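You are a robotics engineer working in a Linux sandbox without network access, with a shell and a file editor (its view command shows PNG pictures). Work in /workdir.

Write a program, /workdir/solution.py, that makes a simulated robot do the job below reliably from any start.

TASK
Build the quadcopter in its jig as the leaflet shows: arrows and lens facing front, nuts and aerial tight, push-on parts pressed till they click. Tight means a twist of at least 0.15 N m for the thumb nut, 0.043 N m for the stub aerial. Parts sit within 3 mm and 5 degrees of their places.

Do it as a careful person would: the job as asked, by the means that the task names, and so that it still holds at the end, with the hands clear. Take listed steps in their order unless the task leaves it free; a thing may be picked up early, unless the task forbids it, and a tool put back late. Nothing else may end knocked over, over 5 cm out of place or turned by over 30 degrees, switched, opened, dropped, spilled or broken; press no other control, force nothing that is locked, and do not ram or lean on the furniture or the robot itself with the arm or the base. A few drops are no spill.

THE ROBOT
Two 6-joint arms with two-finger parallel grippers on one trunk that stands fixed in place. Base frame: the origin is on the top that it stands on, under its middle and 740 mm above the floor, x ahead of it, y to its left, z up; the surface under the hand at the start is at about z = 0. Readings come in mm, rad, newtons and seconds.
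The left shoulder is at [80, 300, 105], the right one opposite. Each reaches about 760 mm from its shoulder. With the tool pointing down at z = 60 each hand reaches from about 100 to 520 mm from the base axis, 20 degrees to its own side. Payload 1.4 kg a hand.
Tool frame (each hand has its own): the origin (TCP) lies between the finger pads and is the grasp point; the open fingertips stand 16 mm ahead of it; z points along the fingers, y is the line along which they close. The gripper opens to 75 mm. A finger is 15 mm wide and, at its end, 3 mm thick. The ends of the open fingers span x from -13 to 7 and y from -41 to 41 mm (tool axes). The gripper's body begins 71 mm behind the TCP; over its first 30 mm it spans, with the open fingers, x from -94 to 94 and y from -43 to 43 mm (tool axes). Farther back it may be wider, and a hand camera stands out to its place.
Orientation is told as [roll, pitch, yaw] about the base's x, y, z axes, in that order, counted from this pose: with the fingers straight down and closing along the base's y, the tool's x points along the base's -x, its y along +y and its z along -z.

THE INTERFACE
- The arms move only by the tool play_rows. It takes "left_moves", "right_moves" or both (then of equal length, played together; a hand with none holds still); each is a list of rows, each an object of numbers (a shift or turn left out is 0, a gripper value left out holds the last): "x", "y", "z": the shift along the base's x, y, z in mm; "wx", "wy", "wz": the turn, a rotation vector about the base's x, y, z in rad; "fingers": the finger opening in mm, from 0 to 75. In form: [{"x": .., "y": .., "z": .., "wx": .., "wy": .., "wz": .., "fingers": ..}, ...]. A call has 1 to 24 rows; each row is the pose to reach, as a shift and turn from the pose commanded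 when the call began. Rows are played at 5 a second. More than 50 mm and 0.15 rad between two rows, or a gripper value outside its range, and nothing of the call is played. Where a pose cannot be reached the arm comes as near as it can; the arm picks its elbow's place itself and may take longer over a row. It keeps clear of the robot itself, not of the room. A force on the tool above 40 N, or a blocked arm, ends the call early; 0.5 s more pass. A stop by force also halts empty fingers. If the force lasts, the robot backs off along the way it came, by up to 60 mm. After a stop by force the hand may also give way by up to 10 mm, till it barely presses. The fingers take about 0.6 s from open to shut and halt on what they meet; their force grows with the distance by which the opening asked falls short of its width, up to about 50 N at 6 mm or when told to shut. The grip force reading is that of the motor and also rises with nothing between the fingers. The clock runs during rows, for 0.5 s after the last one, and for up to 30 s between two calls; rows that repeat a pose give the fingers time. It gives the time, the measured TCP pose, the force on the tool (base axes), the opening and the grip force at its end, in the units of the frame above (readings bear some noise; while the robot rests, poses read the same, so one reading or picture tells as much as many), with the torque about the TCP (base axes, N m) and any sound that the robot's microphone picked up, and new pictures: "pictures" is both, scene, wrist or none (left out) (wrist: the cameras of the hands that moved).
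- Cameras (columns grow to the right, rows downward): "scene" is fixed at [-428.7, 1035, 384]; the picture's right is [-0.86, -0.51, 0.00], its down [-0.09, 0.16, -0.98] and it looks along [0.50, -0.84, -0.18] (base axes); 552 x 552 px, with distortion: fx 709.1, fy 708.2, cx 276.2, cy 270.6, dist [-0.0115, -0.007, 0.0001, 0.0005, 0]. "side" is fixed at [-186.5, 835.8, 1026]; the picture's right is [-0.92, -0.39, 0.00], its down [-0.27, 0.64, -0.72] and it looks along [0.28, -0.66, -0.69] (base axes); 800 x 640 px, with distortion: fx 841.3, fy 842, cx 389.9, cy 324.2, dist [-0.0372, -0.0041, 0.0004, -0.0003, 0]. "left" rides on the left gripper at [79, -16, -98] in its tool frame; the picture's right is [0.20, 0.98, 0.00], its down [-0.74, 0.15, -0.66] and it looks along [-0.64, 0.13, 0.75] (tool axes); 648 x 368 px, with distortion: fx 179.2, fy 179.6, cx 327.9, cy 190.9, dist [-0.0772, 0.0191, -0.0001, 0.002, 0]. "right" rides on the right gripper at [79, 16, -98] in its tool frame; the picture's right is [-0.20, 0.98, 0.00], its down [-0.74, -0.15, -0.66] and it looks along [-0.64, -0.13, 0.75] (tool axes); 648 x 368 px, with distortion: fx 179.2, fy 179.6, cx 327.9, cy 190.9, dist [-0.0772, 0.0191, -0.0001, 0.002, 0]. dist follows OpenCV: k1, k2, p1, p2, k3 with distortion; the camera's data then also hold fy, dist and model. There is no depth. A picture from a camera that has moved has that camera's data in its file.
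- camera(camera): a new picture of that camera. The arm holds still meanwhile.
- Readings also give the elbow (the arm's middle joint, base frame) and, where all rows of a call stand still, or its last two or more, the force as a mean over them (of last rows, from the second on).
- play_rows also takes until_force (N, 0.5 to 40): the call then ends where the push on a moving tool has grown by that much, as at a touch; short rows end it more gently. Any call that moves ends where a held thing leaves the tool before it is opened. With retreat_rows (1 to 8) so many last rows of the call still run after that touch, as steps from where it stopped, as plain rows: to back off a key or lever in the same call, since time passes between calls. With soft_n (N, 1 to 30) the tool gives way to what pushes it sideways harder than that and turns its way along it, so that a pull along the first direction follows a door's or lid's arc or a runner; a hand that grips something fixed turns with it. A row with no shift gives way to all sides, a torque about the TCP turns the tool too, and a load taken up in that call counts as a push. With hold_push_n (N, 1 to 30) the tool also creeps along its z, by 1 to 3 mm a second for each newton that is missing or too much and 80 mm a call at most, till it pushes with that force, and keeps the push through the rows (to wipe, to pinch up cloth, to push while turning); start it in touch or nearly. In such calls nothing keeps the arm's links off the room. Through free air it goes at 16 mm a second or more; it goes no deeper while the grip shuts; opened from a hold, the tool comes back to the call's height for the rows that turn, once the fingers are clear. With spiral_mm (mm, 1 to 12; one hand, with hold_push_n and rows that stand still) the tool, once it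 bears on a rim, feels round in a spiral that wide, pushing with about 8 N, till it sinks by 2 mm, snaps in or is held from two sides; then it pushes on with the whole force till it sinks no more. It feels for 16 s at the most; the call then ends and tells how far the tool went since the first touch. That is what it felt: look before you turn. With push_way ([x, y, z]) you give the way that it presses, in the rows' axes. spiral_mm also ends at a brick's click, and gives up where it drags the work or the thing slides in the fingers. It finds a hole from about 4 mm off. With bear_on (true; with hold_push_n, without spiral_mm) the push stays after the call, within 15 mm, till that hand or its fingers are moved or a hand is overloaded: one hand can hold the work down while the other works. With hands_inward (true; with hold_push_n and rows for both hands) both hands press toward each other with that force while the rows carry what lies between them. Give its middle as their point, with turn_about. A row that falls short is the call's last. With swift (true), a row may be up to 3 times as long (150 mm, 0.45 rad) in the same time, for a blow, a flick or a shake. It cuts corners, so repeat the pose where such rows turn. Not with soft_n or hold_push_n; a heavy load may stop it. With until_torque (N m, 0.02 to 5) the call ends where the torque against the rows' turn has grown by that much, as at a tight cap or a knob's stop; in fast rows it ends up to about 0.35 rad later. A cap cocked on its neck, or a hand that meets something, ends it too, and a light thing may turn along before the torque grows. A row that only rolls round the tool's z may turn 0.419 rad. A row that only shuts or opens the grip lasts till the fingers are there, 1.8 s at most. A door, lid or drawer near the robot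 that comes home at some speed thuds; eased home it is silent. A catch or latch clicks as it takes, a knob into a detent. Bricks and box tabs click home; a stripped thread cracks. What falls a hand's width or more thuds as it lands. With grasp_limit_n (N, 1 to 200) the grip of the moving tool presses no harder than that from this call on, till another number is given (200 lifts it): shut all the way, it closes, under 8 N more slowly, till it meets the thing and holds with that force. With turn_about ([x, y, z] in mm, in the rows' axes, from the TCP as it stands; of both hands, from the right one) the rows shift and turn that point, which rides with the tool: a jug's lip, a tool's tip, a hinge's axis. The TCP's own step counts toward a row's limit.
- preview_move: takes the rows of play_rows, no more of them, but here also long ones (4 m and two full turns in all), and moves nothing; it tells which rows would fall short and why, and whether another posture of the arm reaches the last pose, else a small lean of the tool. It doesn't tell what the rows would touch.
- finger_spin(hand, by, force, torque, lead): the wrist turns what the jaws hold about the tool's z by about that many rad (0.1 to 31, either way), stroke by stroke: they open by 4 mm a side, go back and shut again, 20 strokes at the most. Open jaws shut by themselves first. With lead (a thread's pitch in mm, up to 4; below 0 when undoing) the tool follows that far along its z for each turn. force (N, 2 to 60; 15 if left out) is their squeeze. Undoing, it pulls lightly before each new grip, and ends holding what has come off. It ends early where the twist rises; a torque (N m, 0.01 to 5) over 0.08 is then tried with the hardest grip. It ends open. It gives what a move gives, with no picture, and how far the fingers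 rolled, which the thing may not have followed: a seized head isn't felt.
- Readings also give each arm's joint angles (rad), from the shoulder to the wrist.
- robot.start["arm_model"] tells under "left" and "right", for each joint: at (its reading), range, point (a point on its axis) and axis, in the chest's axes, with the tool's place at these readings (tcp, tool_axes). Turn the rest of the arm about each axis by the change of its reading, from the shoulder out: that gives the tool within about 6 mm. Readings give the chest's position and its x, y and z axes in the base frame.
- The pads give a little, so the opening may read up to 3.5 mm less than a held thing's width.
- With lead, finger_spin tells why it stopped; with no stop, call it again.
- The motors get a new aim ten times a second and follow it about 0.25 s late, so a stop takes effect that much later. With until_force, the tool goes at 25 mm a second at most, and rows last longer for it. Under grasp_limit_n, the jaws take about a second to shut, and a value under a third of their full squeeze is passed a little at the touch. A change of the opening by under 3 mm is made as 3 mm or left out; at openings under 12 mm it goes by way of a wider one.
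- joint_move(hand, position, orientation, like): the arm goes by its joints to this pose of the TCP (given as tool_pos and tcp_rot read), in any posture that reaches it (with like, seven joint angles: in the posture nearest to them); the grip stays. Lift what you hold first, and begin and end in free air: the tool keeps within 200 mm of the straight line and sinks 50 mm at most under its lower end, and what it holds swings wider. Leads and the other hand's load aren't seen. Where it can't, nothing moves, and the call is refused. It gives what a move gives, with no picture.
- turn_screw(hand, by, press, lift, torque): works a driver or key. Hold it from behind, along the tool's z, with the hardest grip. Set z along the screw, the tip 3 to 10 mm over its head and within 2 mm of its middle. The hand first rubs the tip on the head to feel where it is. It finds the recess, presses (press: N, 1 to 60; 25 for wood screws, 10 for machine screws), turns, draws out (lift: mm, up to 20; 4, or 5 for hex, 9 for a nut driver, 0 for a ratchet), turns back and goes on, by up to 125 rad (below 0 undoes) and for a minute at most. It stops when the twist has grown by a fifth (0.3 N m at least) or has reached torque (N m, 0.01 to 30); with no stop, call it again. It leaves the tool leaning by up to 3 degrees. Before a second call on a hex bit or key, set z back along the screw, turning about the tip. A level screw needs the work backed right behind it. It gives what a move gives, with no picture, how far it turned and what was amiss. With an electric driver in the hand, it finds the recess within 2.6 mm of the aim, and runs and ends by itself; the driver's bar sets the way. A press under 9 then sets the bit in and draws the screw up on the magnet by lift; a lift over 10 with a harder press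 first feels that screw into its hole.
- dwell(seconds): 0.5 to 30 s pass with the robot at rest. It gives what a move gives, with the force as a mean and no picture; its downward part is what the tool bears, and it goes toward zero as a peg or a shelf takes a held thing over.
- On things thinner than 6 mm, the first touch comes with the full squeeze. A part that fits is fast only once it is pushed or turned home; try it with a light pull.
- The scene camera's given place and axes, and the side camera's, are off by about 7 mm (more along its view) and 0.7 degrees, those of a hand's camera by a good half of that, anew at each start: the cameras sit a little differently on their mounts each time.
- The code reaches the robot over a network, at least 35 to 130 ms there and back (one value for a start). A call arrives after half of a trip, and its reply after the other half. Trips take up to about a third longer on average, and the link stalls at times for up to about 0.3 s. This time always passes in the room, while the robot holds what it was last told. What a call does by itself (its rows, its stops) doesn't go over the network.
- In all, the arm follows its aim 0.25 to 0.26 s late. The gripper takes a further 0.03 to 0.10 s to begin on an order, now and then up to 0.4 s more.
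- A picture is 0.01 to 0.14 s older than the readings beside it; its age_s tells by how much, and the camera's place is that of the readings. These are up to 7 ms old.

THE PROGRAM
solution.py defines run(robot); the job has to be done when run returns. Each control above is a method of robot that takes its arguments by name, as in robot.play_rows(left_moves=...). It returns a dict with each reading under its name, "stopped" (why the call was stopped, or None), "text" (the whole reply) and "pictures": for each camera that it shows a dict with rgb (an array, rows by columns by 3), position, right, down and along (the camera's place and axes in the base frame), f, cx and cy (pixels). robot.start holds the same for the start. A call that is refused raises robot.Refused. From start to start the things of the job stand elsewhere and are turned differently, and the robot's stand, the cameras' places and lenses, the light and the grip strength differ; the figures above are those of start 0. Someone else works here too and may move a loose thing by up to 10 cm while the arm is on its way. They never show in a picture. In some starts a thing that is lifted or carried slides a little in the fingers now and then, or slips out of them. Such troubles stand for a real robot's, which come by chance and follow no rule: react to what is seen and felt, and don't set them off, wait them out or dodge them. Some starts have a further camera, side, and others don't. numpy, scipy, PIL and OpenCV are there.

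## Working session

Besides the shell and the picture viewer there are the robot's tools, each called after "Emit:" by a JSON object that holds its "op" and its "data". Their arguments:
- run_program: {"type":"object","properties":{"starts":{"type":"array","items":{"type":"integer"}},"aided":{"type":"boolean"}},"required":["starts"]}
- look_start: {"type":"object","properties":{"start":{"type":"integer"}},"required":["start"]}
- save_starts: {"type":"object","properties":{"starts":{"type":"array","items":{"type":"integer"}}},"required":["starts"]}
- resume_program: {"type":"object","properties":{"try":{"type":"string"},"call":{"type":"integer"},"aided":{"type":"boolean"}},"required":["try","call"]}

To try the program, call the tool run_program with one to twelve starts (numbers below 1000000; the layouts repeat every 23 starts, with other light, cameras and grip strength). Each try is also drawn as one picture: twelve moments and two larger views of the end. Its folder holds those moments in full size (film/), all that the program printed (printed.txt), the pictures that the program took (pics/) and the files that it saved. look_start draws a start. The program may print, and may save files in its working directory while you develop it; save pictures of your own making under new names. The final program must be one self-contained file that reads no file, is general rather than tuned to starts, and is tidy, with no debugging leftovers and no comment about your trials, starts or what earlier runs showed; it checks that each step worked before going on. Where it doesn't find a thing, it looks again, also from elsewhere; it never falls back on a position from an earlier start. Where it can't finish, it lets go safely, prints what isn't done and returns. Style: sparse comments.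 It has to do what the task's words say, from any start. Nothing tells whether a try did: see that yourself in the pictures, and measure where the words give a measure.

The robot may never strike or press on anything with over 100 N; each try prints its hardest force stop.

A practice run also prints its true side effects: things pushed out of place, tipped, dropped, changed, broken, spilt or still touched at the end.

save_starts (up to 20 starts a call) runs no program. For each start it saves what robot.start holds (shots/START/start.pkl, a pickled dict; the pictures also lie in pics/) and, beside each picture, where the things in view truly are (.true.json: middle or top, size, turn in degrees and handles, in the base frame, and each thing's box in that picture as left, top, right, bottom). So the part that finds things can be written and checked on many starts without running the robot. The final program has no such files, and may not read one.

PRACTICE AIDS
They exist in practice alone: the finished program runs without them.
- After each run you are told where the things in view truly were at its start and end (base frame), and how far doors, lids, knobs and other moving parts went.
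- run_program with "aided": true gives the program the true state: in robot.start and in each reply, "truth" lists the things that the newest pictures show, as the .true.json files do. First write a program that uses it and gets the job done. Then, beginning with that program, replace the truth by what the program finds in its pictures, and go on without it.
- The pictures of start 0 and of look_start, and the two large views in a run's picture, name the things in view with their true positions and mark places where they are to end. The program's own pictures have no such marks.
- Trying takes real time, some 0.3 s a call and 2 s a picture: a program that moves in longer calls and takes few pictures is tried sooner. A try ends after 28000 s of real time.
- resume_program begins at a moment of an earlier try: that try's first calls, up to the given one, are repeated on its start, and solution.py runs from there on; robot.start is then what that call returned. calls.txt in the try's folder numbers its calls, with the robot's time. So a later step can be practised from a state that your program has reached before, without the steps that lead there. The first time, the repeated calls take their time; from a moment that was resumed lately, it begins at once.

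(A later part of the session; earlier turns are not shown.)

```bash
cd /workdir && cat src/i_plan.py src/j_goals.py src/k_handle.py src/m_job.py src/z_run.py
```

```text
# ---------------------------------------------------------------- planning grasps

# The fingers close along axis on point, reach depth past it and stay floor above the table. A hold with a
# penalty only serves for carrying. What is held is either round about the part's z, and may then be taken from
# any side, or has faces: their normal and how far they are apart.
Hold = collections.namedtuple('Hold', 'point axis width depth floor penalty any_side faces', defaults=[0, False, None])
Leg = collections.namedtuple('Leg', 'cost hand hold grasp source target rest last')
ALONG_X, ALONG_Y, ALONG_Z = (1, 0, 0), (0, 1, 0), (0, 0, 1)


def by_faces(point, axis, width, depth, floor, penalty=0):
    return Hold(point, axis, width, depth, floor, penalty, faces=(axis, width))


HOLDS = {ARM: [by_faces((x, 0, 4.2), ALONG_Y, 16.2, 4, 0.3, 0.3 * (x != -70)) for x in (-70, -83, -50, -28)]
         + [Hold((0, 0, 15), ALONG_Y, 23.4, 8, 5.5, 0.1, True)],
         BOARD: [by_faces((0, 0, 10.5), axis, 27, 7, 4) for axis in (ALONG_X, ALONG_Y)],
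         NUT: [Hold((0, 0, 14.3), ALONG_Y, 25, 7, 5, 0, True)],
         CONTROLLER: [by_faces((0, 0, 6.5), axis, 32, 6, 1.2) for axis in (ALONG_X, ALONG_Y)],
         DOME: [Hold((0, 0, 20), ALONG_Y, 55, 10, 8, 0, True)],
         BATTERY: [by_faces((0, 0, 18), ALONG_X, 29, 7, 10), by_faces((0, 0, 18), ALONG_Y, 56, 7, 10)]
         + [by_faces((0, y, 18), ALONG_X, 29, 7, 4, 0.3) for y in (-18, 18)],
         NOSE: [by_faces((0, 0, 15), ALONG_Y, 21.9, 7, 7.5), by_faces((-3.5, 0, 16), ALONG_X, 27, 7, 4, 0.3)],
         PUCK: [Hold((0, 0, 28.5), ALONG_Y, 25.8, 7, 10, 0, True), Hold((0, 0, 7), ALONG_Y, 17.3, 6, 3, 0.3),
                by_faces((0, 0, 17), ALONG_Z, 35, 6, 3, 0.5)],
         AERIAL: [Hold((0, 0, 36), ALONG_Y, 12.7, 11, 10, 0, True), Hold((0, 0, 18), ALONG_Y, 13.5, 6, 3, 0.3)],
         TEAL_PROP: [Hold((0, 0, 10), ALONG_Y, 12, 6, 4), Hold((0, 0, 10), ALONG_Y, 12, 6, 1, 0.2),
                     Hold((0, 0, 11.5), ALONG_Y, 12, 4, 7.2, 0.3, True)]}
HOLDS[ORANGE_PROP] = HOLDS[TEAL_PROP]
SCREWED = (NUT, AERIAL)
HOVER, FINGER_END, REGRASP_COST = 22, 15.8, 4


def opening(hold, taking):
    return min(hold.width + (14 if taking and not hold.penalty else 9), 75)


@functools.cache
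def holds(kind, rest, rough):
    """The proper holds, or the rough ones, which may also be askew."""
    if not rough:
        return [hold for hold in HOLDS[kind] if not hold.penalty]
    R, found = kind.rests[rest][:3, :3], []
    for hold in HOLDS[kind]:
        any_way = hold.any_side and abs(R[2, 2]) > 0.9
        turns = (0,) if any_way and not kind.fold else range(0, 180, 15) if any_way else (0, -14, 14, -28, 28, -42, 42)
        for turn, cant in itertools.product(np.array(turns) * DEG, (0, -0.25, 0.25)):
            axis, askew = rz(turn) @ R @ hold.axis, 0 if any_way else abs(turn)
            found.append(hold._replace(axis=tuple(unit(axis + cant * UP) @ R), floor=min(hold.floor, 7.2),
                                       width=hold.width / np.cos(askew) + 14 * np.tan(askew) + 12 * abs(cant),
                                       penalty=0.1 + hold.penalty + 4 * askew + 8 * abs(cant)))
    return found


@functools.lru_cache(1)
def alone(kind, rest):
    return Heights(0, [apply(kind.rests[rest], s.points) for s in kind.model.solids])


@functools.cache
def grasps(kind, rest, hold):
    """Tool poses in the part's frame by which it can be taken from the table."""
    T, found = kind.rests[rest], []
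    point, axis = apply(T, hold.point), T[:3, :3] @ hold.axis
    tilts = np.arange(-54, 55, 6) if hold.penalty else np.arange(-36, 37, 9) if rest == 0 else np.r_[-48:-31:2, -14, 0, 14, 32:49:2]
    for y, tilt in itertools.product((axis, -axis) if abs(axis[2]) < 0.3 else (), tilts * DEG):
        z = unit(y * y[2] - UP)
        R = np.c_[np.cross(y, z), y, z] @ ry(tilt)
        spare = point[2] - (hold.floor if rest == 0 else 0.7) - 6.2 * abs(np.sin(tilt)) - abs(y[2]) * opening(hold, True) / 2
        depth = min(hold.depth, spare / -R[2, 2])
        tool = pose(point + (depth - FINGER_END) * R[:, 2], R)
        body = np.vstack([finger_points(FINGER_ROOT, hold.width + 2), finger_points(FINGER_TIP, hold.width + 5), *HAND.values()])
        if depth > 1 and alone(kind, rest).above(apply(tool, body), 0).min() > -0.5:
            found.append(inv(T) @ tool)
    return np.array(found).reshape(-1, 4, 4)


def twins(kind, T):
    """The poses in which a part looks as it does at T."""
    n = kind.fold or (24 if abs(T[2, 2]) > 0.9 else 1)
    return np.array([T @ pose(R=rz(2 * PI * k / n)) for k in range(n)])


class Planner:
    """Finds the cheapest way to bring a part to its goal, if need be by putting it down and taking it anew.

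    places are the poses in which a leg can end, first those at the goal, and to_go what is left to pay from each.
    """

    def __init__(self, cell, part, goal, to_come=()):
        self.cell, self.part, self.kind = cell, part, part.kind
        self.heights = cell.heights_without(part, to_come)
        self.places = twins(self.kind, goal)
        self.ends = len(self.places)
        self.rests, self.to_go = np.zeros(self.ends, int), np.zeros(self.ends)

    def costs(self, hand, poses, grasp, gap, lean, hover=HOVER):
        """For each grasp (rows) and pose of the part: how awkward it is to hold it there."""
        tools = poses @ grasp[:, None]
        q = hand.readings(tools)
        ease = np.minimum(hand.slack(q), hand.slack(hand.readings(pose(hover * UP) @ tools)))
        cost, good = np.full(ease.shape, np.inf), ease > 0.035
        if good.any():
            frames = hand.frames(q[good])
            free, snug, roomy = (self.heights.room(hand.side, frames, gap, extra) > -0.2 for extra in (-5, 0, 4))
            free &= apart(frames, self.cell.other(hand).frames(PARKED)) > 8
            failures = sum(abs(q[good] - bad).max(1) < 0.2 for bad in hand.failed)
            cost[good] = np.where(free, 0.06 / ease[good] + 1.5 * ~roomy + 15 * ~snug + 6 * failures
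                                  + lean * (1 + tools[good][:, 2, 2]), np.inf)
        return cost

    def onward(self, hand, hold, grasp, rest):
        """The cost of bringing the part, so held, to each of the places."""
        ends, gap = self.places[:self.ends], opening(hold, False)
        fitting = np.full((len(grasp), self.ends), np.inf)
        if rest == 0 and not hold.penalty:
            fitting = self.costs(hand, ends, grasp, gap + 5 * (self.kind in SCREWED), 30, ENTRY[self.kind] + 8)
            if self.kind in SCREWED:
                ahead, behind = (np.cumprod([np.roll(fitting < 15, way * k, 1) for k in range(16)], 0).sum(0) for way in (1, -1))
                fitting = np.where((np.minimum(ahead, behind) > 1) & (ahead + behind > 5), fitting + 40 / (ahead + behind + 1), np.inf)
        return np.c_[fitting, self.costs(hand, self.places[self.ends:], grasp, gap, 8) + REGRASP_COST]

    def stations(self):
        """Ways to put the part down in free places, spread over where the arms work best."""
        kind, spots = self.kind, grid((110, -420), (440, 421), 12).reshape(-1, 2)
        free = cv2.distanceTransform(np.uint8((self.heights.map < 20) & self.cell.top), cv2.DIST_L2, 3)
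        rests = {0, self.part.rest} | {k for k, T in enumerate(kind.rests) if self.part.T[2, 2] < -0.5 and abs(T[2, 2]) < 0.6}
        found = []
        for rest in rests:
            for turn in np.arange(12 // len(twins(kind, kind.rests[rest])) or 1) * PI / 6:
                outline = cv2.convexHull(np.float32(apply(resting(kind, rest, (0, 0), turn), kind.skin)[:, :2]))[:, 0]
                outline = np.vstack([outline, (outline + np.roll(outline, 1, 0)) / 2, outline / 2])
                room = Heights.lookup(free, spots[:, None] + outline).min(1)
                for wish in (170, 0), (200, 80), (200, -80), (320, 210), (320, -210), (270, 0), (230, 180), (230, -180):
                    merit = np.where(room > 9, np.minimum(room, 45) - 0.3 * norm(spots - wish), -np.inf)
                    if np.isfinite(merit.max()):
                        found.append((rest, twins(kind, resting(kind, rest, spots[merit.argmax()], turn))))
                        room = np.where(norm(spots - spots[merit.argmax()]) < 35, 0, room)
        return found

    def add_stations(self):
        found = self.stations()
        owner = np.repeat(range(len(found)), [len(poses) for _, poses in found])
        spots, rests, moves = np.concatenate([poses for _, poses in found]), np.array([r for r, _ in found])[owner], []
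        self.places, self.rests = np.r_[self.places, spots], np.r_[self.rests, rests]
        for hand, rest in itertools.product(self.cell.hands, set(rests)):
            for hold in holds(self.kind, rest, False):
                grasp = grasps(self.kind, rest, hold)
                if len(grasp):
                    take = self.costs(hand, spots[rests == rest], grasp, opening(hold, True), 8)
                    moves.append((owner[rests == rest], take, self.onward(hand, hold, grasp, rest)))
        left = np.full(len(found), np.inf)
        for _ in range(4):
            self.to_go = np.r_[np.zeros(self.ends), left[owner]]
            for owners, take, onward in moves:
                np.minimum.at(left, owners, (take + (onward + self.to_go).min(1)[:, None]).min(0))

    def best_leg(self, rough=False):
        sources, rest, options, legs = twins(self.kind, self.part.T), self.part.rest, [], []
        for hand, hold in itertools.product(self.cell.hands, holds(self.kind, rest, rough)):
            grasp = grasps(self.kind, rest, hold)
            take = self.costs(hand, sources, grasp, opening(hold, True), 8) + hold.penalty
            able = np.isfinite(take).any(1)
            if able.any():
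                options.append((take.min(), hand, hold, grasp[able], take[able]))
        for least, hand, hold, grasp, take in sorted(options, key=lambda option: option[0]):
            if not rough or len(legs) < 6:
                total = take.min(1)[:, None] + self.onward(hand, hold, grasp, rest) + self.to_go
                g, k = np.unravel_index(total.argmin(), total.shape)
                if np.isfinite(total[g, k]):
                    legs.append(Leg(total[g, k], hand, hold, grasp[g], sources[take[g].argmin()], self.places[k],
                                    self.rests[k], k < self.ends))
        return min(legs, key=lambda leg: leg.cost, default=None)

    def first_leg(self):
        leg = self.best_leg()
        if leg is None or leg.cost > REGRASP_COST + 1.5:
            self.add_stations()
            leg = self.best_leg()
        if leg is None or leg.cost > 20:
            leg = min(filter(None, [leg, self.best_leg(rough=True)]), key=lambda leg: leg.cost, default=None)
        return leg

    def way_down(self, leg, grasp):
        """Where best to put the part down, given how it truly lies in the fingers; if need be it drops a little."""
        self.add_stations()
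        for drop in (0, 3, 7, 14):
            places, rests = pose(drop * UP) @ self.places[self.ends:], self.rests[self.ends:]
            total = self.costs(leg.hand, places, grasp[None], opening(leg.hold, False), 8)[0] + np.minimum(self.to_go[self.ends:], 50)
            k = total.argmin()
            if np.isfinite(total[k]):
                return leg._replace(grasp=grasp, target=places[k], rest=rests[k], last=False)
        raise Fault(f'there is no place to put the {self.kind.name} down')


# ---------------------------------------------------------------- the leaflet

def seat(x, y, z, turn=0.0):
    return pose((x, y, DECK + z), rz(turn))


# host is the step whose part carries this one; None stands for the base plate.
Step = collections.namedtuple('Step', 'kind seat host', defaults=[None])
# Tightening the nuts turns the arms anticlockwise within their holes' play, so they are laid a little the other way.
ARM_LEAD = pose((-74, 0, 0), rz(-1.1 * DEG)) @ pose((74, 0, 0))
ARM_SEATS = [seat(79.9 * a, 79.9 * b, 0, np.arctan2(b, a)) @ ARM_LEAD for a, b in CORNERS]
STEPS = ([Step(ARM, T) for T in ARM_SEATS] + [Step(BOARD, seat(0, 0, 5.3))]
         + [Step(NUT, seat(STUD * a, STUD * b, 7.8)) for a, b in CORNERS]
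         + [Step(CONTROLLER, seat(0, 0, 18.5), 4), Step(DOME, seat(0, 0, 7.8), 4), Step(BATTERY, seat(68.8, 0, 0)),
            Step(NOSE, seat(-62.7, 0, 0)), Step(PUCK, seat(0, MAST, 0)), Step(AERIAL, seat(0, -MAST, 6.4))]
         + [Step(TEAL_PROP if k % 2 else ORANGE_PROP, T @ pose(20.8 * UP), k) for k, T in enumerate(ARM_SEATS)])
BOLTED = 9
# How high over its seat a part first meets what guides it.
ENTRY = {ARM: 20.8, BOARD: 15.5, NUT: 13, CONTROLLER: 5.6, DOME: 20.1, BATTERY: 7.9, NOSE: 5.2, PUCK: 10, AERIAL: 5.8,
         TEAL_PROP: 7, ORANGE_PROP: 7}


# ---------------------------------------------------------------- taking and leaving parts

class Handler:
    """Takes parts from the table and puts them down on it."""

    def __init__(self, cell):
        self.cell = cell

    def tool_for(self, hand, T, bias=np.eye(4)):
        """The tool pose that has the held part at T; bias corrects the hand's own reckoning."""
        return inv(bias) @ T @ inv(self.cell.cal.mount(hand.side) @ hand.grip)

    def held_at(self, hand, bias=np.eye(4)):
        return bias @ hand.camera() @ hand.grip

    def descend(self, hand, tool):
        """Brings the open fingers down round a part; where they are to reach the table, till they touch it."""
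        for height, stride in ((6, 10), (0, 3)):
            T = shifted(tool, height * UP)
            hand.line(T, stride)
            for tries_left in (2, 1, 0):
                hand.settle(T, 1.0 if height else 0.8, 2)
                if norm(gap_between(hand.tool(), T)[:3]) < 3:
                    break
                if hand.force[2] > 5 or not tries_left:
                    note('blocked', gap_between(hand.tool(), tool), hand, said(hand))
                    raise Fault(f'the {hand.side} hand has met something')
        if apply(tool, finger_points(FINGER_TIP, hand.gap))[:, 2].min() < 1.5 and hand.force[2] < 2.5:
            hand.line(shifted(tool, -1.3 * UP), 2)

    def as_gripped(self, hand, T, hold):
        """The pose of a part once the fingers have centred it, and whether they have also squared it."""
        tool, point = hand.tool(), apply(T, hold.point)
        y, square = tool[:3, 1], hold.faces is not None and hand.gap < hold.faces[1] + 0.5
        axis = T[:3, :3] @ hold.faces[0] if square else y if hold.faces else unit(y - T[:3, 2] * (T[:3, 2] @ y))
        turn = np.cross(axis * np.sign(axis @ y), y)
        return pose(point + y * ((tool[:3, 3] - point) @ y), rot(unit(turn) * np.arcsin(norm(turn)))) @ pose(-point) @ T, square

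    def take(self, part, leg, fussy=True):
        cell, hand, hold = self.cell, leg.hand, leg.hold
        view = cell.look_at(hand, part.middle(), 200)
        part.T = leg.source
        if view and not cell.review(view, part.middle()):
            raise Moved('something has been moved')
        hand.fingers(opening(hold, True))
        cell.travel(hand, hand.readings(shifted(part.T @ leg.grasp, HOVER * UP)))
        view = cell.look(hand)
        seen = refit(view, part, cell.standing(part), 4, 6)
        note('hover', view, seen, gap_between(seen.T, part.T), hand)
        if seen.is_gone() or fussy and not seen.seems_there():
            cell.find_again([part], [view])
            raise Moved(f'the {part.kind.name} is not where it was')
        part.T = seen.T if seen.support > 0.3 else part.T
        self.descend(hand, part.T @ leg.grasp)
        hand.fingers(0)
        if not (5 if hold.penalty else hold.width - 4.5) < hand.gap < hold.width + 2:
            raise Fault(f'the fingers have shut on {hand.gap:.0f} mm, which is not the {part.kind.name}')
        T, square = self.as_gripped(hand, part.T, hold)
        view = cell.look(hand)
        seen = refit(view, Part(part.kind, T), cell.standing(part), 3, 3, 0.35 if square else 4)
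        note('closed', view, seen, gap_between(seen.T, T), hand, gap_between(part.T @ leg.grasp, hand.tool()))
        hand.grip = inv(view.T) @ (seen.T if seen.support > 0.25 else T)
        hand.load, hand.hold, hand.held_gap, part.state = part, hold, hand.gap, 'held'
        if hold.penalty:
            self.check_grip(hand, view, cell.standing())
        cell.remap()
        hand.rise(HOVER)

    def check_grip(self, hand, view, scene):
        """Finds the held part anew, and tells how far it has slid in the fingers."""
        kind, axes, was = hand.load.kind, (view.T @ inv(self.cell.cal.mount(hand.side)))[:3, :3], view.T @ hand.grip
        scene, tries = backdrop(scene, was[:3, 3], 220), []
        pivot = (view.T @ inv(self.cell.cal.mount(hand.side)) @ [0, 0, FINGER_END - 5, 1])[:3]
        for swing, wide in [(0, 0), (0, 1), (-0.15, 1), (0.15, 1), (-0.35, 1), (0.35, 1)]:
            seen = Part(kind, pose(pivot, rot(swing * axes[:, 1])) @ pose(-pivot) @ was)
            seen.spread = spread_of((3, 1, 3), (3, 8, 5), axes) if wide else spread_of((0.4, 0.3, 0.4), 0.4, axes)
            fit([view], [seen, *scene], (5, 3, 2, 1.5) if wide else (2, 1.5), 8 * wide)
            judge(view, seen, scene)
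            tries.append((seen.support + 0.5 * seen.match - 0.12 * wide, seen))
            if wide and tries[0][0] > max(tries[1][0], 0.35):
                break
        seen = max(tries, key=lambda t: t[0])[1]
        slid = norm(apply(seen.T, kind.model.corners) - apply(was, kind.model.corners)).max() * (seen is not tries[0][1])
        note('held', view, seen, gap_between(seen.T, was), np.round([t[0] for t in tries], 2), 'slid %.1f' % slid)
        hand.grip = inv(view.T) @ seen.T if slid else hand.grip
        return slid

    def leave(self, hand, T, rest, state):
        part, hand.load = hand.load, None
        part.T, part.rest, part.state = T, rest, state
        self.cell.remap()

    def let_go(self, hand, gap, T, rest, state):
        self.leave(hand, T, rest, state)
        hand.fingers(gap)
        hand.rise(HOVER)

    def put_down(self, leg, goal):
        cell, hand, part = self.cell, leg.hand, leg.hand.load
        for _ in range(2):
            grasp = inv(cell.cal.mount(hand.side) @ hand.grip)
            if leg.last or norm(gap_between(grasp, leg.grasp)[3:]) > 5 * DEG:
                leg = Planner(cell, part, goal).way_down(leg, grasp)
            cell.travel(hand, hand.readings(shifted(self.tool_for(hand, leg.target), HOVER * UP)))
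            if self.check_grip(hand, cell.look(hand), cell.standing()) < 3:
                break
        tool = self.tool_for(hand, leg.target)
        hand.line(shifted(tool, 4 * UP))
        hand.settle(shifted(tool, 4 * UP), 1.0, 2)
        hand.line(shifted(tool, -2 * UP), 2)
        note('down', gap_between(hand.tool(), tool), hand)
        drop = leg.target[2, 3] - part.kind.rests[leg.rest][2, 3]
        self.let_go(hand, opening(leg.hold, False), shifted(leg.target, -drop * UP), leg.rest, 'loose')
        view = cell.look(hand)
        seen = refit(view, part, cell.standing(part), 3, 5)
        note('left', view, seen, gap_between(seen.T, part.T))
        if seen.seems_there():
            part.T = seen.T
            cell.remap()
        elif seen.is_gone():
            cell.find_again([part], [view])

    def back_off(self, hand):
        """Leaves the hand a little higher than it was, and open unless it holds a part."""
        part = hand.load
        if part and hand.gap < hand.held_gap - 6:
            hand.load, part.T, part.state = None, pose(hand.tool()[:3, 3] * [1, 1, 0]), 'loose'
            self.cell.find_again([part], [self.cell.look(hand)])
        elif self.cell.room(hand, hand.q) < 6:
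            hand.ease(hand.q, 0)
            if not part:
                hand.fingers(min(hand.gap + 10, 75))
            hand.rise(HOVER)


# ---------------------------------------------------------------- the job

class Job(Fitter):
    def __init__(self, cell):
        super().__init__(cell)
        self.done, self.doubts = [], []

    def goal(self, step):
        if step.host is None or step.host >= len(self.done):
            return self.cell.jig.T @ step.seat
        return self.done[step.host].T @ inv(STEPS[step.host].seat) @ step.seat

    def loose(self, kind):
        return [part for part in self.cell.parts if part.kind is kind and part.state == 'loose']

    def choose(self, step):
        """The loose part that is easiest to bring to the step's seat, and its first leg."""
        if not self.loose(step.kind):
            self.cell.search([step.kind])
        plans = [Planner(self.cell, part, self.goal(step)) for part in self.loose(step.kind)]
        for plan in sorted(plans, key=lambda plan: getattr(plan.best_leg(), 'cost', np.inf)):
            leg = plan.first_leg()
            if leg:
                return plan.part, leg
        raise GiveUp(f'no {step.kind.name} is {"within reach" if plans else "to be found"}')

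    def recover(self, leg, goal):
        """Gets the hand clear and empty after a fault."""
        for _ in range(3):
            try:
                self.back_off(leg.hand)
                if leg.hand.load:
                    self.put_down(leg._replace(last=True), goal)
                return
            except Fault as fault:
                print(f'While recovering: {fault}.')
        if leg.hand.load:
            raise GiveUp(f'the {leg.hand.load.kind.name} could not be put down')

    def do_step(self, step):
        faults, moves, goal = 0, 0, self.goal(step)
        self.aim_at(None if step.host is None else self.done[step.host])
        for _ in range(14):
            (part, leg), home = self.choose(step), step.kind not in (*PUSHED, *THREADS)
            note('==', step.kind.name, part.middle()[:2].round(), leg.hand.side, 'last' if leg.last else 'via', 'cost %.1f pen %.1f' % (leg.cost, leg.hold.penalty), 'tilt %.0f/%.0f' % tuple(np.arccos(min(1, -(T @ leg.grasp)[2, 2])) / DEG for T in (leg.source, leg.target)), 't', max(h.reply['time_s'] for h in self.cell.hands))
            try:
                self.take(part, leg, fussy=moves < 2)
                if leg.last:
                    home = self.fit_part(leg, fussy=faults < 2)
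                else:
                    self.put_down(leg, goal)
            except Fault as fault:
                print(f'Trying again: {fault}.')
                if isinstance(fault, Moved):
                    moves += 1
                else:
                    faults += 1
                    leg.hand.failed.append(leg.hand.readings((leg.source if part.state == 'loose' else leg.target) @ leg.grasp))
                self.recover(leg, goal)
            if part.state == 'fitted' and self.stays_in_place(leg.hand, part):
                if not (home or any(self.drive_home(leg.hand, part) for _ in range(3))):
                    self.doubts.append(f'a {step.kind.name} {"has not come tight" if step.kind in THREADS else "has not clicked"}')
                return part
        raise GiveUp(f'the {step.kind.name} could not be fitted')

    def clear_round_jig(self):
        """Moves away the parts that the growing quadcopter would put out of reach."""
        cell = self.cell
        for part in [part for part in cell.parts if abs(part.middle() - cell.jig.T[:3, 3]).max() < 190]:
            number = max(k for k, step in enumerate(STEPS) if step.kind is part.kind)
            goal, to_come = self.goal(STEPS[number]), [Body(step.kind.model, self.goal(step)) for step in STEPS[:number]]
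            later = Planner(cell, part, goal, to_come).first_leg()
            if number > 4 and (later is None or later.cost > 22):
                plan = Planner(cell, part, goal)
                plan.add_stations()
                plan.to_go[:plan.ends] = np.inf
                leg = plan.best_leg() or plan.best_leg(rough=True)
                note('clearing', part.kind.name, part.middle().round(), later and later.cost, leg and leg.cost)
                if leg:
                    try:
                        self.take(part, leg)
                        self.put_down(leg, goal)
                    except Fault:
                        self.recover(leg, goal)

    def build(self):
        if not self.done:
            self.clear_round_jig()
        for step in STEPS[len(self.done):]:
            part = self.do_step(step)
            self.done.append(part)
            for hand in self.cell.hands:
                hand.failed = []
            if len(self.done) == BOLTED:
                self.measure(self.done[:5], self.cell.hand_out())
                self.fast += self.done
            elif len(self.done) > BOLTED:
                self.fast.append(part)
            checkpoint(self)  # DEV

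    def look_over(self):
        """Notes the parts that no picture of the finished quadcopter shows in their places."""
        cell, unseen = self.cell, [part for part in self.done if part.kind is not CONTROLLER]
        for hand, slant in itertools.product((cell.hand_out(), cell.other(cell.hand_out())), (0.1, 0.6)):
            view = unseen and cell.look_at(hand, cell.jig.T[:3, 3] + DECK * UP, 210, slant)
            for part in list(unseen) if view else ():
                self.aim_at(None, part)
                if self.seen_in_place(view, part):
                    unseen.remove(part)
        self.doubts += [f'a {part.kind.name} cannot be seen in its place' for part in unseen]

    def finish(self):
        """Leaves the hands empty and clear of the work."""
        for hand in self.cell.hands:
            with contextlib.suppress(Fault, GiveUp):
                if hand.load:
                    kind = hand.load.kind
                    self.recover(Leg(0, hand, hand.hold, None, None, None, 0, True), self.goal(next(s for s in STEPS if s.kind is kind)))
        for hand, _ in itertools.product(self.cell.hands, range(3)):
            with contextlib.suppress(Fault):
                if abs(hand.q - PARKED).max() > 0.15:
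                    self.back_off(hand)
                    self.cell.park(hand)


def run(robot):
    job = Job(Cell(robot))
    try:
        job.cell.take_stock()
        job.build()
        job.look_over()
    except (Fault, GiveUp) as trouble:
        print(f'Stopping: {trouble}.')
    finally:
        job.finish()
    to_do = [f'a {step.kind.name} is not fitted' for step in STEPS[len(job.done):]]
    print('Not done: ' + '; '.join(job.doubts + to_do) + '.' if job.doubts or to_do else 'The quadcopter is built.')
```

```bash
cd /workdir && cat src/a_geom.py src/d_kin.py src/e_room.py dev/common.py dev/full.py
```

```text
"""Builds the quadcopter in its jig, guided by shape models fitted to the hand cameras' pictures."""
import collections
import contextlib
import copy
import functools
import itertools

import cv2
import numpy as np
from scipy.spatial import ConvexHull
from scipy.spatial.transform import Rotation

PI = np.pi
DEG = PI / 180
UP = np.array([0., 0., 1.])
DOWN = np.diag([-1., 1., -1.])


# ---------------------------------------------------------------- poses

def rot(v):
    return cv2.Rodrigues(np.array(v, float))[0]


def rotvec(R):
    w = np.array([R[2, 1] - R[1, 2], R[0, 2] - R[2, 0], R[1, 0] - R[0, 1]]) / 2
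    angle = np.arctan2(np.sqrt(w @ w), (np.trace(R[:3, :3]) - 1) / 2)
    return w / np.sinc(angle / PI) if angle < 3 else Rotation.from_matrix(R[:3, :3]).as_rotvec()


def rx(a):
    return rot([a, 0, 0])


def ry(a):
    return rot([0, a, 0])


def rz(a):
    return rot([0, 0, a])


def pose(p=(0, 0, 0), R=None):
    T = np.eye(4)
    T[:3, 3] = p
    if R is not None:
        T[:3, :3] = R
    return T


def inv(T):
    return pose(-T[:3, 3] @ T[:3, :3], T[:3, :3].T)


def apply(T, points):
    return np.asarray(points, float) @ T[:3, :3].T + T[:3, 3]


def nudged(T, step):
    """T shifted by step[:3] and turned about its own origin by step[3:], both in the outer axes."""
    return pose(T[:3, 3] + step[:3], rot(step[3:]) @ T[:3, :3])


def gap_between(A, B):
    """The step that takes B to A."""
    return np.r_[A[:3, 3] - B[:3, 3], rotvec(A[:3, :3] @ B[:3, :3].T)]


def shifted(T, shift):
    return pose(T[:3, 3] + shift, T[:3, :3])


def heading(T):
    return np.arctan2(T[1, 0], T[0, 0])


def wrap(a, period=2 * PI):
    return (a + period / 2) % period - period / 2


def norm(v):
    return np.linalg.norm(v, axis=-1)


def unit(v):
    return v / np.maximum(norm(v), 1e-9)[..., None]


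# ---------------------------------------------------------------- the arms' geometry

SHOULDER = {'left': np.array([60., 300., 0.]), 'right': np.array([60., -300., 0.])}
JOINT_LOW = np.array([-2.58, -1.536, 0.035, -1.536, 0.035, -2.059])
JOINT_HIGH = np.array([2.58, 2.059, 3.054, 1.536, 3.107, 2.059])
JOINT_ZERO = np.array([0, 0, PI / 2, PI / 2, PI / 2, 0])
JOINT_AT = np.array([(0, 0, 0), (20, 0, 105), (0, 0, 264), (245, 0, 60), (0, 0, -74), (0, 0, 0)], float)
JOINT_AXIS = np.array([(0, 0, 1), (0, 1, 0), (0, 1, 0), (0, 1, 0), (-1, 0, 0), (0, 0, -1)], float)
LINK_MASS = np.array([0, 1.47, 0.98, 0.47, 0.4, 0.75])
LINK_MIDDLE = np.array([(0, 0, 0), (0, 0, 130), (120, 0, 55), (45, 0, -55), (0, 0, -5), (-5, 0, -75)], float)
FLANGE = pose((-44, 0, -166.3), DOWN)
MOUNT = {'left': pose((78.4, -16.4, -98.1), rot([-0.5995, -0.4875, 1.3028])),
         'right': pose((78.4, 16.4, -98.1), rot([-0.5150, -0.6317, 1.6894]))}


def links(side, q):
    """The frames of the six links, for one or many sets of joint angles."""
    a = (np.asarray(q) - JOINT_ZERO)[..., None, None]
    K = np.cross(np.eye(3), JOINT_AXIS[:, None])
    frames = np.zeros(a.shape[:-2] + (4, 4))
    frames[..., :3, :3] = np.eye(3) + np.sin(a) * K + (1 - np.cos(a)) * (K @ K)
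    frames[..., :3, 3], frames[..., 3, 3] = JOINT_AT, 1
    frames[..., 0, :3, 3] += SHOULDER[side]
    for k in range(1, 6):
        frames[..., k, :, :] = frames[..., k - 1, :, :] @ frames[..., k, :, :]
    return frames


def forward(side, q):
    return links(side, q)[..., -1, :, :] @ FLANGE


def joints(side, T):
    """Joint angles for one or many tool poses; NaN where the arm is too short."""
    R = T[..., :3, :3]
    wrist = T[..., :3, 3] - 44 * R[..., 0] - 166.3 * R[..., 2] - SHOULDER[side]
    turn = np.arctan2(wrist[..., 1], wrist[..., 0])
    c, s = np.cos(turn)[..., None], np.sin(turn)[..., None]
    out, across, up = c * R[..., 0, :] + s * R[..., 1, :], c * R[..., 1, :] - s * R[..., 0, :], R[..., 2, :]
    pitch = np.arctan2(-out[..., 2], -up[..., 2])
    swing = np.arcsin(np.clip(across[..., 2], -1, 1))
    roll = np.arctan2(across[..., 0], across[..., 1])
    u = np.hypot(wrist[..., 0], wrist[..., 1]) + 74 * np.sin(pitch) - 20
    v = wrist[..., 2] + 74 * np.cos(pitch) - 105
    d, upper, fore = np.hypot(u, v), 264., np.hypot(245, 60)
    with np.errstate(invalid='ignore'):
        lift = np.arctan2(u, v) - np.arccos((upper ** 2 + d * d - fore ** 2) / (2 * upper * d))
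        bend = PI - np.arccos((upper ** 2 + fore ** 2 - d * d) / (2 * upper * fore)) + np.arctan2(60, 245)
    return np.stack([turn, lift, bend, pitch + PI - lift - bend, PI / 2 - swing, roll], -1)


def slack(q):
    """How far (rad) joint angles are from a joint's end or from full stretch."""
    room = np.minimum(np.minimum(q - JOINT_LOW, JOINT_HIGH - q).min(-1), (q[..., 2] - 0.42) / 2)
    return np.nan_to_num(room, nan=-1.0)


def joint_axes(frames):
    return (frames[..., :3, :3] @ JOINT_AXIS[..., None])[..., 0]


def gravity_torques(side, q):
    frames = links(side, q)
    middles = (frames[..., :3, :3] @ LINK_MIDDLE[..., None])[..., 0] + frames[..., :3, 3]
    beyond = np.triu(np.ones((6, 6))) * LINK_MASS
    lever = beyond @ middles - frames[..., :3, 3] * beyond.sum(1)[:, None]
    return (np.cross(lever, [0, 0, -9.81e-3]) * joint_axes(frames)).sum(-1)


# ---------------------------------------------------------------- calibration

SIDES = ('left', 'right')
OFFSET, FLEX, CAMERA, FOOT, PLAY, ERRORS = slice(0, 6), slice(6, 12), slice(12, 18), slice(18, 24), 24, 25
ERROR_SPREAD = np.r_[np.array([1.2, 1.2, 1.2, 2.5, 2.5, 2.5, 0.001, 0.03, 0.06, 0.1, 0.1, 0.001]) * DEG,
                     [3] * 3, [0.35 * DEG] * 3, 12, 12, 7, 0.4 * DEG, 0.6 * DEG, 0.01 * DEG, 0.05 * DEG]
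ERROR_USUAL = np.r_[np.zeros(6), np.array([0, 0.04, 0.07, 0.2, 0, 0]) * DEG, np.zeros(12), 0.06 * DEG]


class Calibration:
    """Estimates each arm's errors together with the poses of the things that its camera has seen.

    lag is the way (-1 to 1) in which the first joint last took up its play.
    """

    def __init__(self):
        self.usual = {side: ERROR_USUAL.copy() for side in SIDES}
        self.errors = {side: ERROR_USUAL.copy() for side in SIDES}
        self.prior = {side: np.diag(ERROR_SPREAD ** 2) for side in SIDES}
        self.doubt = {side: np.diag(ERROR_SPREAD ** 2) for side in SIDES}
        self.sightings = []

    def set_mount(self, side, step, covariance):
        self.usual[side][CAMERA] = self.errors[side][CAMERA] = step
        self.prior[side][CAMERA, CAMERA] = covariance

    def foot(self, side):
        return nudged(pose(SHOULDER[side]), self.errors[side][FOOT]) @ pose(-SHOULDER[side])

    def true_joints(self, side, q, lag=0):
        e = self.errors[side]
        return q + e[OFFSET] + e[FLEX] * gravity_torques(side, q) - np.multiply.outer(lag, np.eye(6)[0]) * e[PLAY]

    def frames(self, side, q, lag=0):
        return self.foot(side) @ links(side, self.true_joints(side, q, lag))

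    def tool(self, side, q, lag=0):
        return self.frames(side, q, lag)[..., -1, :, :] @ FLANGE

    def readings(self, side, T, lag=0):
        """What the joints read when the tool truly is at T."""
        true = q = joints(side, inv(self.foot(side)) @ T)
        for _ in range(2):
            q = q + true - self.true_joints(side, q, lag)
        return q

    def mount(self, side):
        return nudged(MOUNT[side], self.errors[side][CAMERA])

    def slopes(self, side, q, lag, points):
        """How points that ride on the camera shift and turn with each of the arm's errors: (n, 6, ERRORS)."""
        def turns(axes, about):
            return np.concatenate([np.cross(axes, points[:, None] - about), axes], -1)

        def shifts(axes):
            return np.concatenate([axes, 0 * axes], -1)

        frames = self.frames(side, q, lag)
        tool = frames[:, -1] @ FLANGE
        own, world = tool[:, :3, :3].transpose(0, 2, 1), np.tile(np.eye(3), (len(q), 1, 1))
        by_joint = turns(joint_axes(frames), frames[..., :3, 3])
        return np.concatenate([by_joint, by_joint * gravity_torques(side, q)[..., None], shifts(own),
                               turns(own, (tool @ self.mount(side))[:, None, :3, 3]), shifts(world),
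                               turns(world, SHOULDER[side]), -by_joint[:, :1] * lag[:, None, None]], 1).transpose(0, 2, 1)

    def add(self, view, mark, seen_at, covariance):
        """mark is a body with an anchor, which is the prior mean and covariance of its pose."""
        self.sightings.append((view.side, view.q, view.lag, mark, inv(view.T) @ seen_at, np.linalg.inv(covariance)))

    def solve(self, rounds=2):
        marks = list({id(s[3]): s[3] for s in self.sightings}.values())
        slot = {id(m): 2 * ERRORS + 6 * k + np.arange(6) for k, m in enumerate(marks)}
        slot.update({side: ERRORS * k + np.arange(ERRORS) for k, side in enumerate(SIDES)})
        n = 2 * ERRORS + 6 * len(marks)
        for _ in range(rounds):
            H, g = np.zeros((n, n)), np.zeros(n)
            priors = [(id(m), m.anchor[1], gap_between(m.anchor[0], m.T)) for m in marks]
            for key, covariance, miss in priors + [(s, self.prior[s], self.usual[s] - self.errors[s]) for s in SIDES]:
                info = np.linalg.inv(covariance)
                H[np.ix_(slot[key], slot[key])], g[slot[key]] = info, info @ miss
            self.misfit = []
            for side in {s[0] for s in self.sightings}:
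                _, q, lag, things, relative, infos = zip(*[s for s in self.sightings if s[0] == side])
                q, lag = np.array(q), np.array(lag, float)
                seen = self.tool(side, q, lag) @ self.mount(side) @ np.array(relative)
                for mark, info, T, J in zip(things, infos, seen, self.slopes(side, q, lag, seen[:, :3, 3])):
                    r, J = gap_between(mark.T, T), np.c_[J, -np.eye(6)]
                    self.misfit.append((side, mark, r, r @ info @ r))
                    W = J.T @ info / np.sqrt(1 + r @ info @ r / 12)
                    idx = np.r_[slot[side], slot[id(mark)]]
                    H[np.ix_(idx, idx)] += W @ J
                    g[idx] += W @ r
            step = np.linalg.solve(H, g)
            for side in SIDES:
                self.errors[side] = self.errors[side] + step[slot[side]]
            for m in marks:
                m.T = nudged(m.T, step[slot[id(m)]])


# ---------------------------------------------------------------- room to move

FINGER_TIP = skin(finger_solids(0)[3:4], 3)
FINGER_ROOT = skin(finger_solids(0)[4:6], 11)
HAND = {side: skin([box((-94, 12), (-45, 45), (-160, -64), BLACK),
                    box((-21, 21), (-21, 21), (-24, 2), BLACK).moved(MOUNT[side]),
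                    box((12, 70), (-15, 15), (-135, -100), BLACK)], 13) for side in SIDES}
LINKS = [(2, skin([box((-45, 260), (-38, 38), (-40, 95), BLACK)], 40)),
         (3, skin([box((-40, 100), (-36, 36), (-108, 35), BLACK)], 25))]
BULK = [(1, (0, 0, 60), 50), (1, (0, 0, 160), 45), (2, (0, 0, 10), 60), (2, (90, 0, 60), 42), (2, (170, 0, 60), 42),
        (3, (0, 0, 0), 50), (3, (55, 0, -70), 50), (5, (0, 0, -20), 50), (5, (0, 0, -100), 85),
        (5, (-120, 0, -60), 38), (5, (-44, 0, -150), 48)]


def finger_points(points, gap):
    one = points + [0, gap / 2, 0]
    return np.vstack([one, one * [1, -1, 1]])


def placed(T, points):
    """Points in many frames at once: (..., n, 3)."""
    return points @ np.swapaxes(T[..., :3, :3], -1, -2) + T[..., None, :3, 3]


def bulk(frames):
    """Middles of the balls that stand for an arm."""
    return np.stack([placed(frames[..., k, :, :], np.array([at], float))[..., 0, :] for k, at, _ in BULK], -2)


def apart(frames, other):
    """The distance between two arms."""
    radii = np.array([r for *_, r in BULK])
    return (norm(bulk(frames)[..., None, :] - bulk(other)) - radii - radii[:, None]).min((-1, -2))


class Heights:
    """A map of how high things stand, in tenths of a millimetre and a cell to the millimetre."""

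    ORIGIN, SHAPE = np.array([-200, -640]), (1400, 1050)

    def __init__(self, ground=0, solids=()):
        self.map = np.zeros(self.SHAPE, np.int16)
        self.map[:] = ground
        for points in solids:
            cells = points[:, :2] - self.ORIGIN
            lo = np.maximum(cells.min(0).astype(int) - 1, 0)
            patch = self.map[lo[1]:int(cells[:, 1].max()) + 3, lo[0]:int(cells[:, 0].max()) + 3]
            if patch.size:
                outline = cv2.convexHull(np.round((cells - lo) * 8).astype(np.int32))
                mask = cv2.fillConvexPoly(np.zeros(patch.shape, np.uint8), outline, 1, shift=3)
                np.maximum(patch, mask * np.int16(10 * points[:, 2].max()), out=patch)
        self.wider = {0: self.map}

    @classmethod
    def cells(cls):
        return np.float32(np.ogrid[:cls.SHAPE[1]] + cls.ORIGIN[0]), np.float32(np.ogrid[:cls.SHAPE[0]] + cls.ORIGIN[1])[:, None]

    @classmethod
    def lookup(cls, values, points):
        i = np.clip((points[..., 1] - cls.ORIGIN[1] + 0.5).astype(int), 0, cls.SHAPE[0] - 1)
        j = np.clip((points[..., 0] - cls.ORIGIN[0] + 0.5).astype(int), 0, cls.SHAPE[1] - 1)
        return values[i, j]

    def above(self, points, margin):
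        """The points' heights over whatever stands within margin of them."""
        if margin not in self.wider:
            grown = self.map
            for k in range(margin):
                grown = cv2.dilate(grown, cv2.getStructuringElement(cv2.MORPH_RECT if k % 2 else cv2.MORPH_CROSS, (3, 3)))
            self.wider[margin] = grown
        return points[..., 2] - self.lookup(self.wider[margin], points) / 10

    def room(self, side, frames, gap, extra=0, load=None):
        """By how much an arm with these link frames clears everything; extra widens the margins."""
        if frames.ndim > 3 and len(frames) > 150:
            return np.concatenate([self.room(side, frames[k:k + 150], gap, extra, load) for k in range(0, len(frames), 150)])
        tool = frames[..., -1, :, :] @ FLANGE
        body = np.vstack([finger_points(FINGER_ROOT, gap), HAND[side]])
        tips = finger_points(FINGER_TIP, gap) if load is None else np.vstack([finger_points(FINGER_TIP, gap), load])
        room = np.minimum(self.above(placed(tool, tips[::3] if extra > 4 else tips), max(2 + extra, 1)).min(-1),
                          self.above(placed(tool, body), 6 + extra).min(-1) - 3)
        for k, points in LINKS:
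            room = np.minimum(room, self.above(placed(frames[..., k, :, :], points), 6 + extra).min(-1) - 10)
        return room


import pickle,time,os,sys,traceback,types,glob,resource
np.set_printoptions(precision=2,suppress=True,linewidth=170)
SOL=types.ModuleType('sol'); sys.modules['sol']=SOL
for _n,_v in list(globals().items()):
    if isinstance(_v,type) and _v.__module__==__name__ or _n in ('Hold','Leg','Step','Thread'): _v.__module__='sol'; setattr(SOL,_n,_v)
SHARED={k.name:k for k in KINDS+[JIG]}; SHARED.update({'m '+k.name:k.model for k in KINDS+[JIG]}); SHARED.update(plate=PLATE,stand=STAND); NAME={id(k.model):k.name for k in KINDS+[JIG]}; NAME.update({id(PLATE):'plate',id(STAND):'stand'})
class TimeUp(BaseException): pass
class Counted:
    cap=1e9
    def __init__(s,robot,n=0): s.robot,s.n,s.start,s.Refused=robot,n,robot.start,robot.Refused; s.t=robot.start.get('time_s',0)
    def __getattr__(s,name):
        def call(**k):
            if s.t>s.cap: s.cap=1e9; raise TimeUp()
            r=getattr(s.robot,name)(**k); s.n+=1; s.t=r.get('time_s',s.t); return r
        return call
def save_state(c,robot,tag):
    class P(pickle.Pickler):
        def persistent_id(s,o):
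            if o is robot: return 'robot'
            if isinstance(o,Heights) or o is c.top or any(o is h.reply for h in c.hands): return 'none'
            if isinstance(o,(Kind,Model)):
                for n,v in SHARED.items():
                    if v is o: return n
    with open('ck_%d_%s.pkl'%(robot.n,tag),'wb') as f: P(f).dump(c)
def load_state(path,robot):
    class U(pickle.Unpickler):
        def persistent_load(s,n): return robot if n=='robot' else None if n=='none' else SHARED[n]
    c=U(open(path,'rb')).load(); c.lay_ground()
    for h in c.hands:
        for k,v in dict(failed=[],sounds=[],hold=None).items(): h.__dict__.setdefault(k,v)
    if robot:
        for h in c.hands: h.read(robot.start)
    return c
def resume(robot,folder,n):
    robot=Counted(robot,n); return load_state(glob.glob('/workdir/runs/%s/ck_%d_*.pkl'%(folder,n))[0],robot),robot
def slim(v):
    d={k:x for k,x in v.__dict__.items() if k not in ('exposure','riders','free')}
    d['gain'],d['light']=v.exposure.gain,np.float16(v.exposure.light[::2,::2]); return d
def put(name,x):
    if not os.environ.get('NOPUT'):
        with open(name,'ab') as f: pickle.dump(x,f)
def get_all(name):
    out=[]
    with open(name,'rb') as f:
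        while True:
            try: out.append(pickle.load(f))
            except Exception: return out[0] if len(out)==1 and isinstance(out[0],list) else out
def dump_views(views):
    for v in views: put('views.pkl',slim(v))
NOTES=[0]; CURRENT=[None,None]
def note(tag,*a):
    out=[tag]
    hs=[x for x in a if isinstance(x,Hand)]
    if hs and CURRENT[0] and tag.strip() in ('lowered','stroke','push','stirred') and 'truth' in hs[0].reply: a=a+('TRUE',tr(hs[0],CURRENT[0],CURRENT[1]))
    for x in a:
        if isinstance(x,View):
            put('notes.pkl',(tag,slim(x),[(NAME.get(id(b.model),'plate'),b.T) for b in a if isinstance(b,Body)])); out.append('#%d'%NOTES[0]); NOTES[0]+=1
        elif isinstance(x,Body): out.append('sup %.2f ext %d'%(x.support,x.extent)+(' match %.2f shown %.2f'%(x.match,x.shown) if hasattr(x,'match') else ''))
        elif isinstance(x,Hand): out.append('gap %.1f F %s'%(x.gap,x.force.round(1)))
        elif isinstance(x,np.ndarray) and x.shape==(6,) and abs(x[3:]).max()<0.2 and (x<0).any(): out.append(str(np.r_[x[:3],x[3:]/DEG].round(1)))
        else: out.append(str(x))
    print(*out)
def best_leg(c,kind,goal):
    plans=[Planner(c,p,goal) for p in c.parts if p.kind is kind and p.state=='loose']
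    for P in sorted(plans,key=lambda P:getattr(P.best_leg(),'cost',99)):
        leg=P.first_leg()
        if leg: break
    return leg,P.part
def said(h):
    t=h.reply['text'].split('\n'); return ' | '.join(l for l in t if not l.startswith(('left_','right_','chest','time_s','left joints','right joints')))
def quiet(): sys.stdout=open('log.txt','w',1)
_play=Hand.play
def _logged(self,aims,fingers=None,look=False,**how):
    a0,q0,r=self.aim,self.q,'raised'
    try: r=_play(self,aims,fingers,look,**how); return r
    finally:
        R=self.reply
        put('plays.pkl',dict(side=self.side,a0=a0,q0=q0,aims=np.array(aims),q=self.q,how=how,stopped=r,force=self.force,torque=np.array(R[self.side+'_torque']),t=R['time_s'],n=getattr(self.robot,'n',0),said=said(self),fingers=fingers,gap=self.gap))
Hand.play=_logged
_picture=Hand.picture
def _pic(self):
    v=_picture(self); v.call=getattr(self.robot,'n',0); return v
Hand.picture=_pic
def tr(h,name,near):
    L=[t for t in h.reply.get('truth',[]) if name in t['name']]
    L.sort(key=lambda t:norm(np.array(t['centre'][:2])-near[:2]))
    return [L[0][k] for k in ('centre','yaw','tilt')] if L else None
def jac(side,q):
    fr=links(side,q); T=fr[-1]@FLANGE; ax=joint_axes(fr)
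    return np.c_[np.cross(ax,T[:3,3]-fr[:,:3,3])/1000,ax]
def rss(): return resource.getrusage(resource.RUSAGE_SELF).ru_maxrss//1024
def checkpoint(job):
    c=job.cell; r=c.hands[0].robot; c.dev=(job.done,job.fast,job.doubts); save_state(c,r,'s%d'%len(job.done)); print('## step',len(job.done),'call',r.n,'t %.0f cpu %.0f rss %d'%(r.t,time.process_time(),rss()))
def job_of(c):
    job=Job(c)
    if isinstance(getattr(c,'dev',None),tuple) and len(c.dev)>=2:
        job.done,job.fast=c.dev[0],c.dev[1] or []
        if len(c.dev)>2: job.doubts=c.dev[2]
    return job
_fit_part=Fitter.fit_part
def _fp(self,leg,fussy):
    CURRENT[:]=leg.hand.load.kind.name,leg.target[:3,3]; print('goal',leg.target[:3,3].round(1)); return _fit_part(self,leg,fussy)
Fitter.fit_part=_fp
_do_step=Job.do_step
def _ds(self,step):
    try: return _do_step(self,step)
    except GiveUp as e:
        print('!!!! GIVEUP',e)
        if any(h.load for h in self.cell.hands) or len(self.done)<5 or 'MOCK' in os.environ: raise
        return Part(step.kind,self.goal(step))
Job.do_step=_ds
def finish_run(job):
    try:
        if job.cell.jig is None:
            job.cell.take_stock(); print('missing',[k.name for k in KINDS if job.cell.missing(k)]); checkpoint(job)
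        job.build(); job.look_over()
        print('ALL DONE',job.doubts)
    except BaseException: traceback.print_exc(file=sys.stdout)
    try: job.finish()
    except BaseException: traceback.print_exc(file=sys.stdout)
    print('END t %.0f cpu %.0f rss %d'%(job.cell.hands[0].robot.t,time.process_time(),rss()))
def run(robot):
    quiet(); robot=Counted(robot); robot.cap=3800
    finish_run(Job(Cell(robot)))
```

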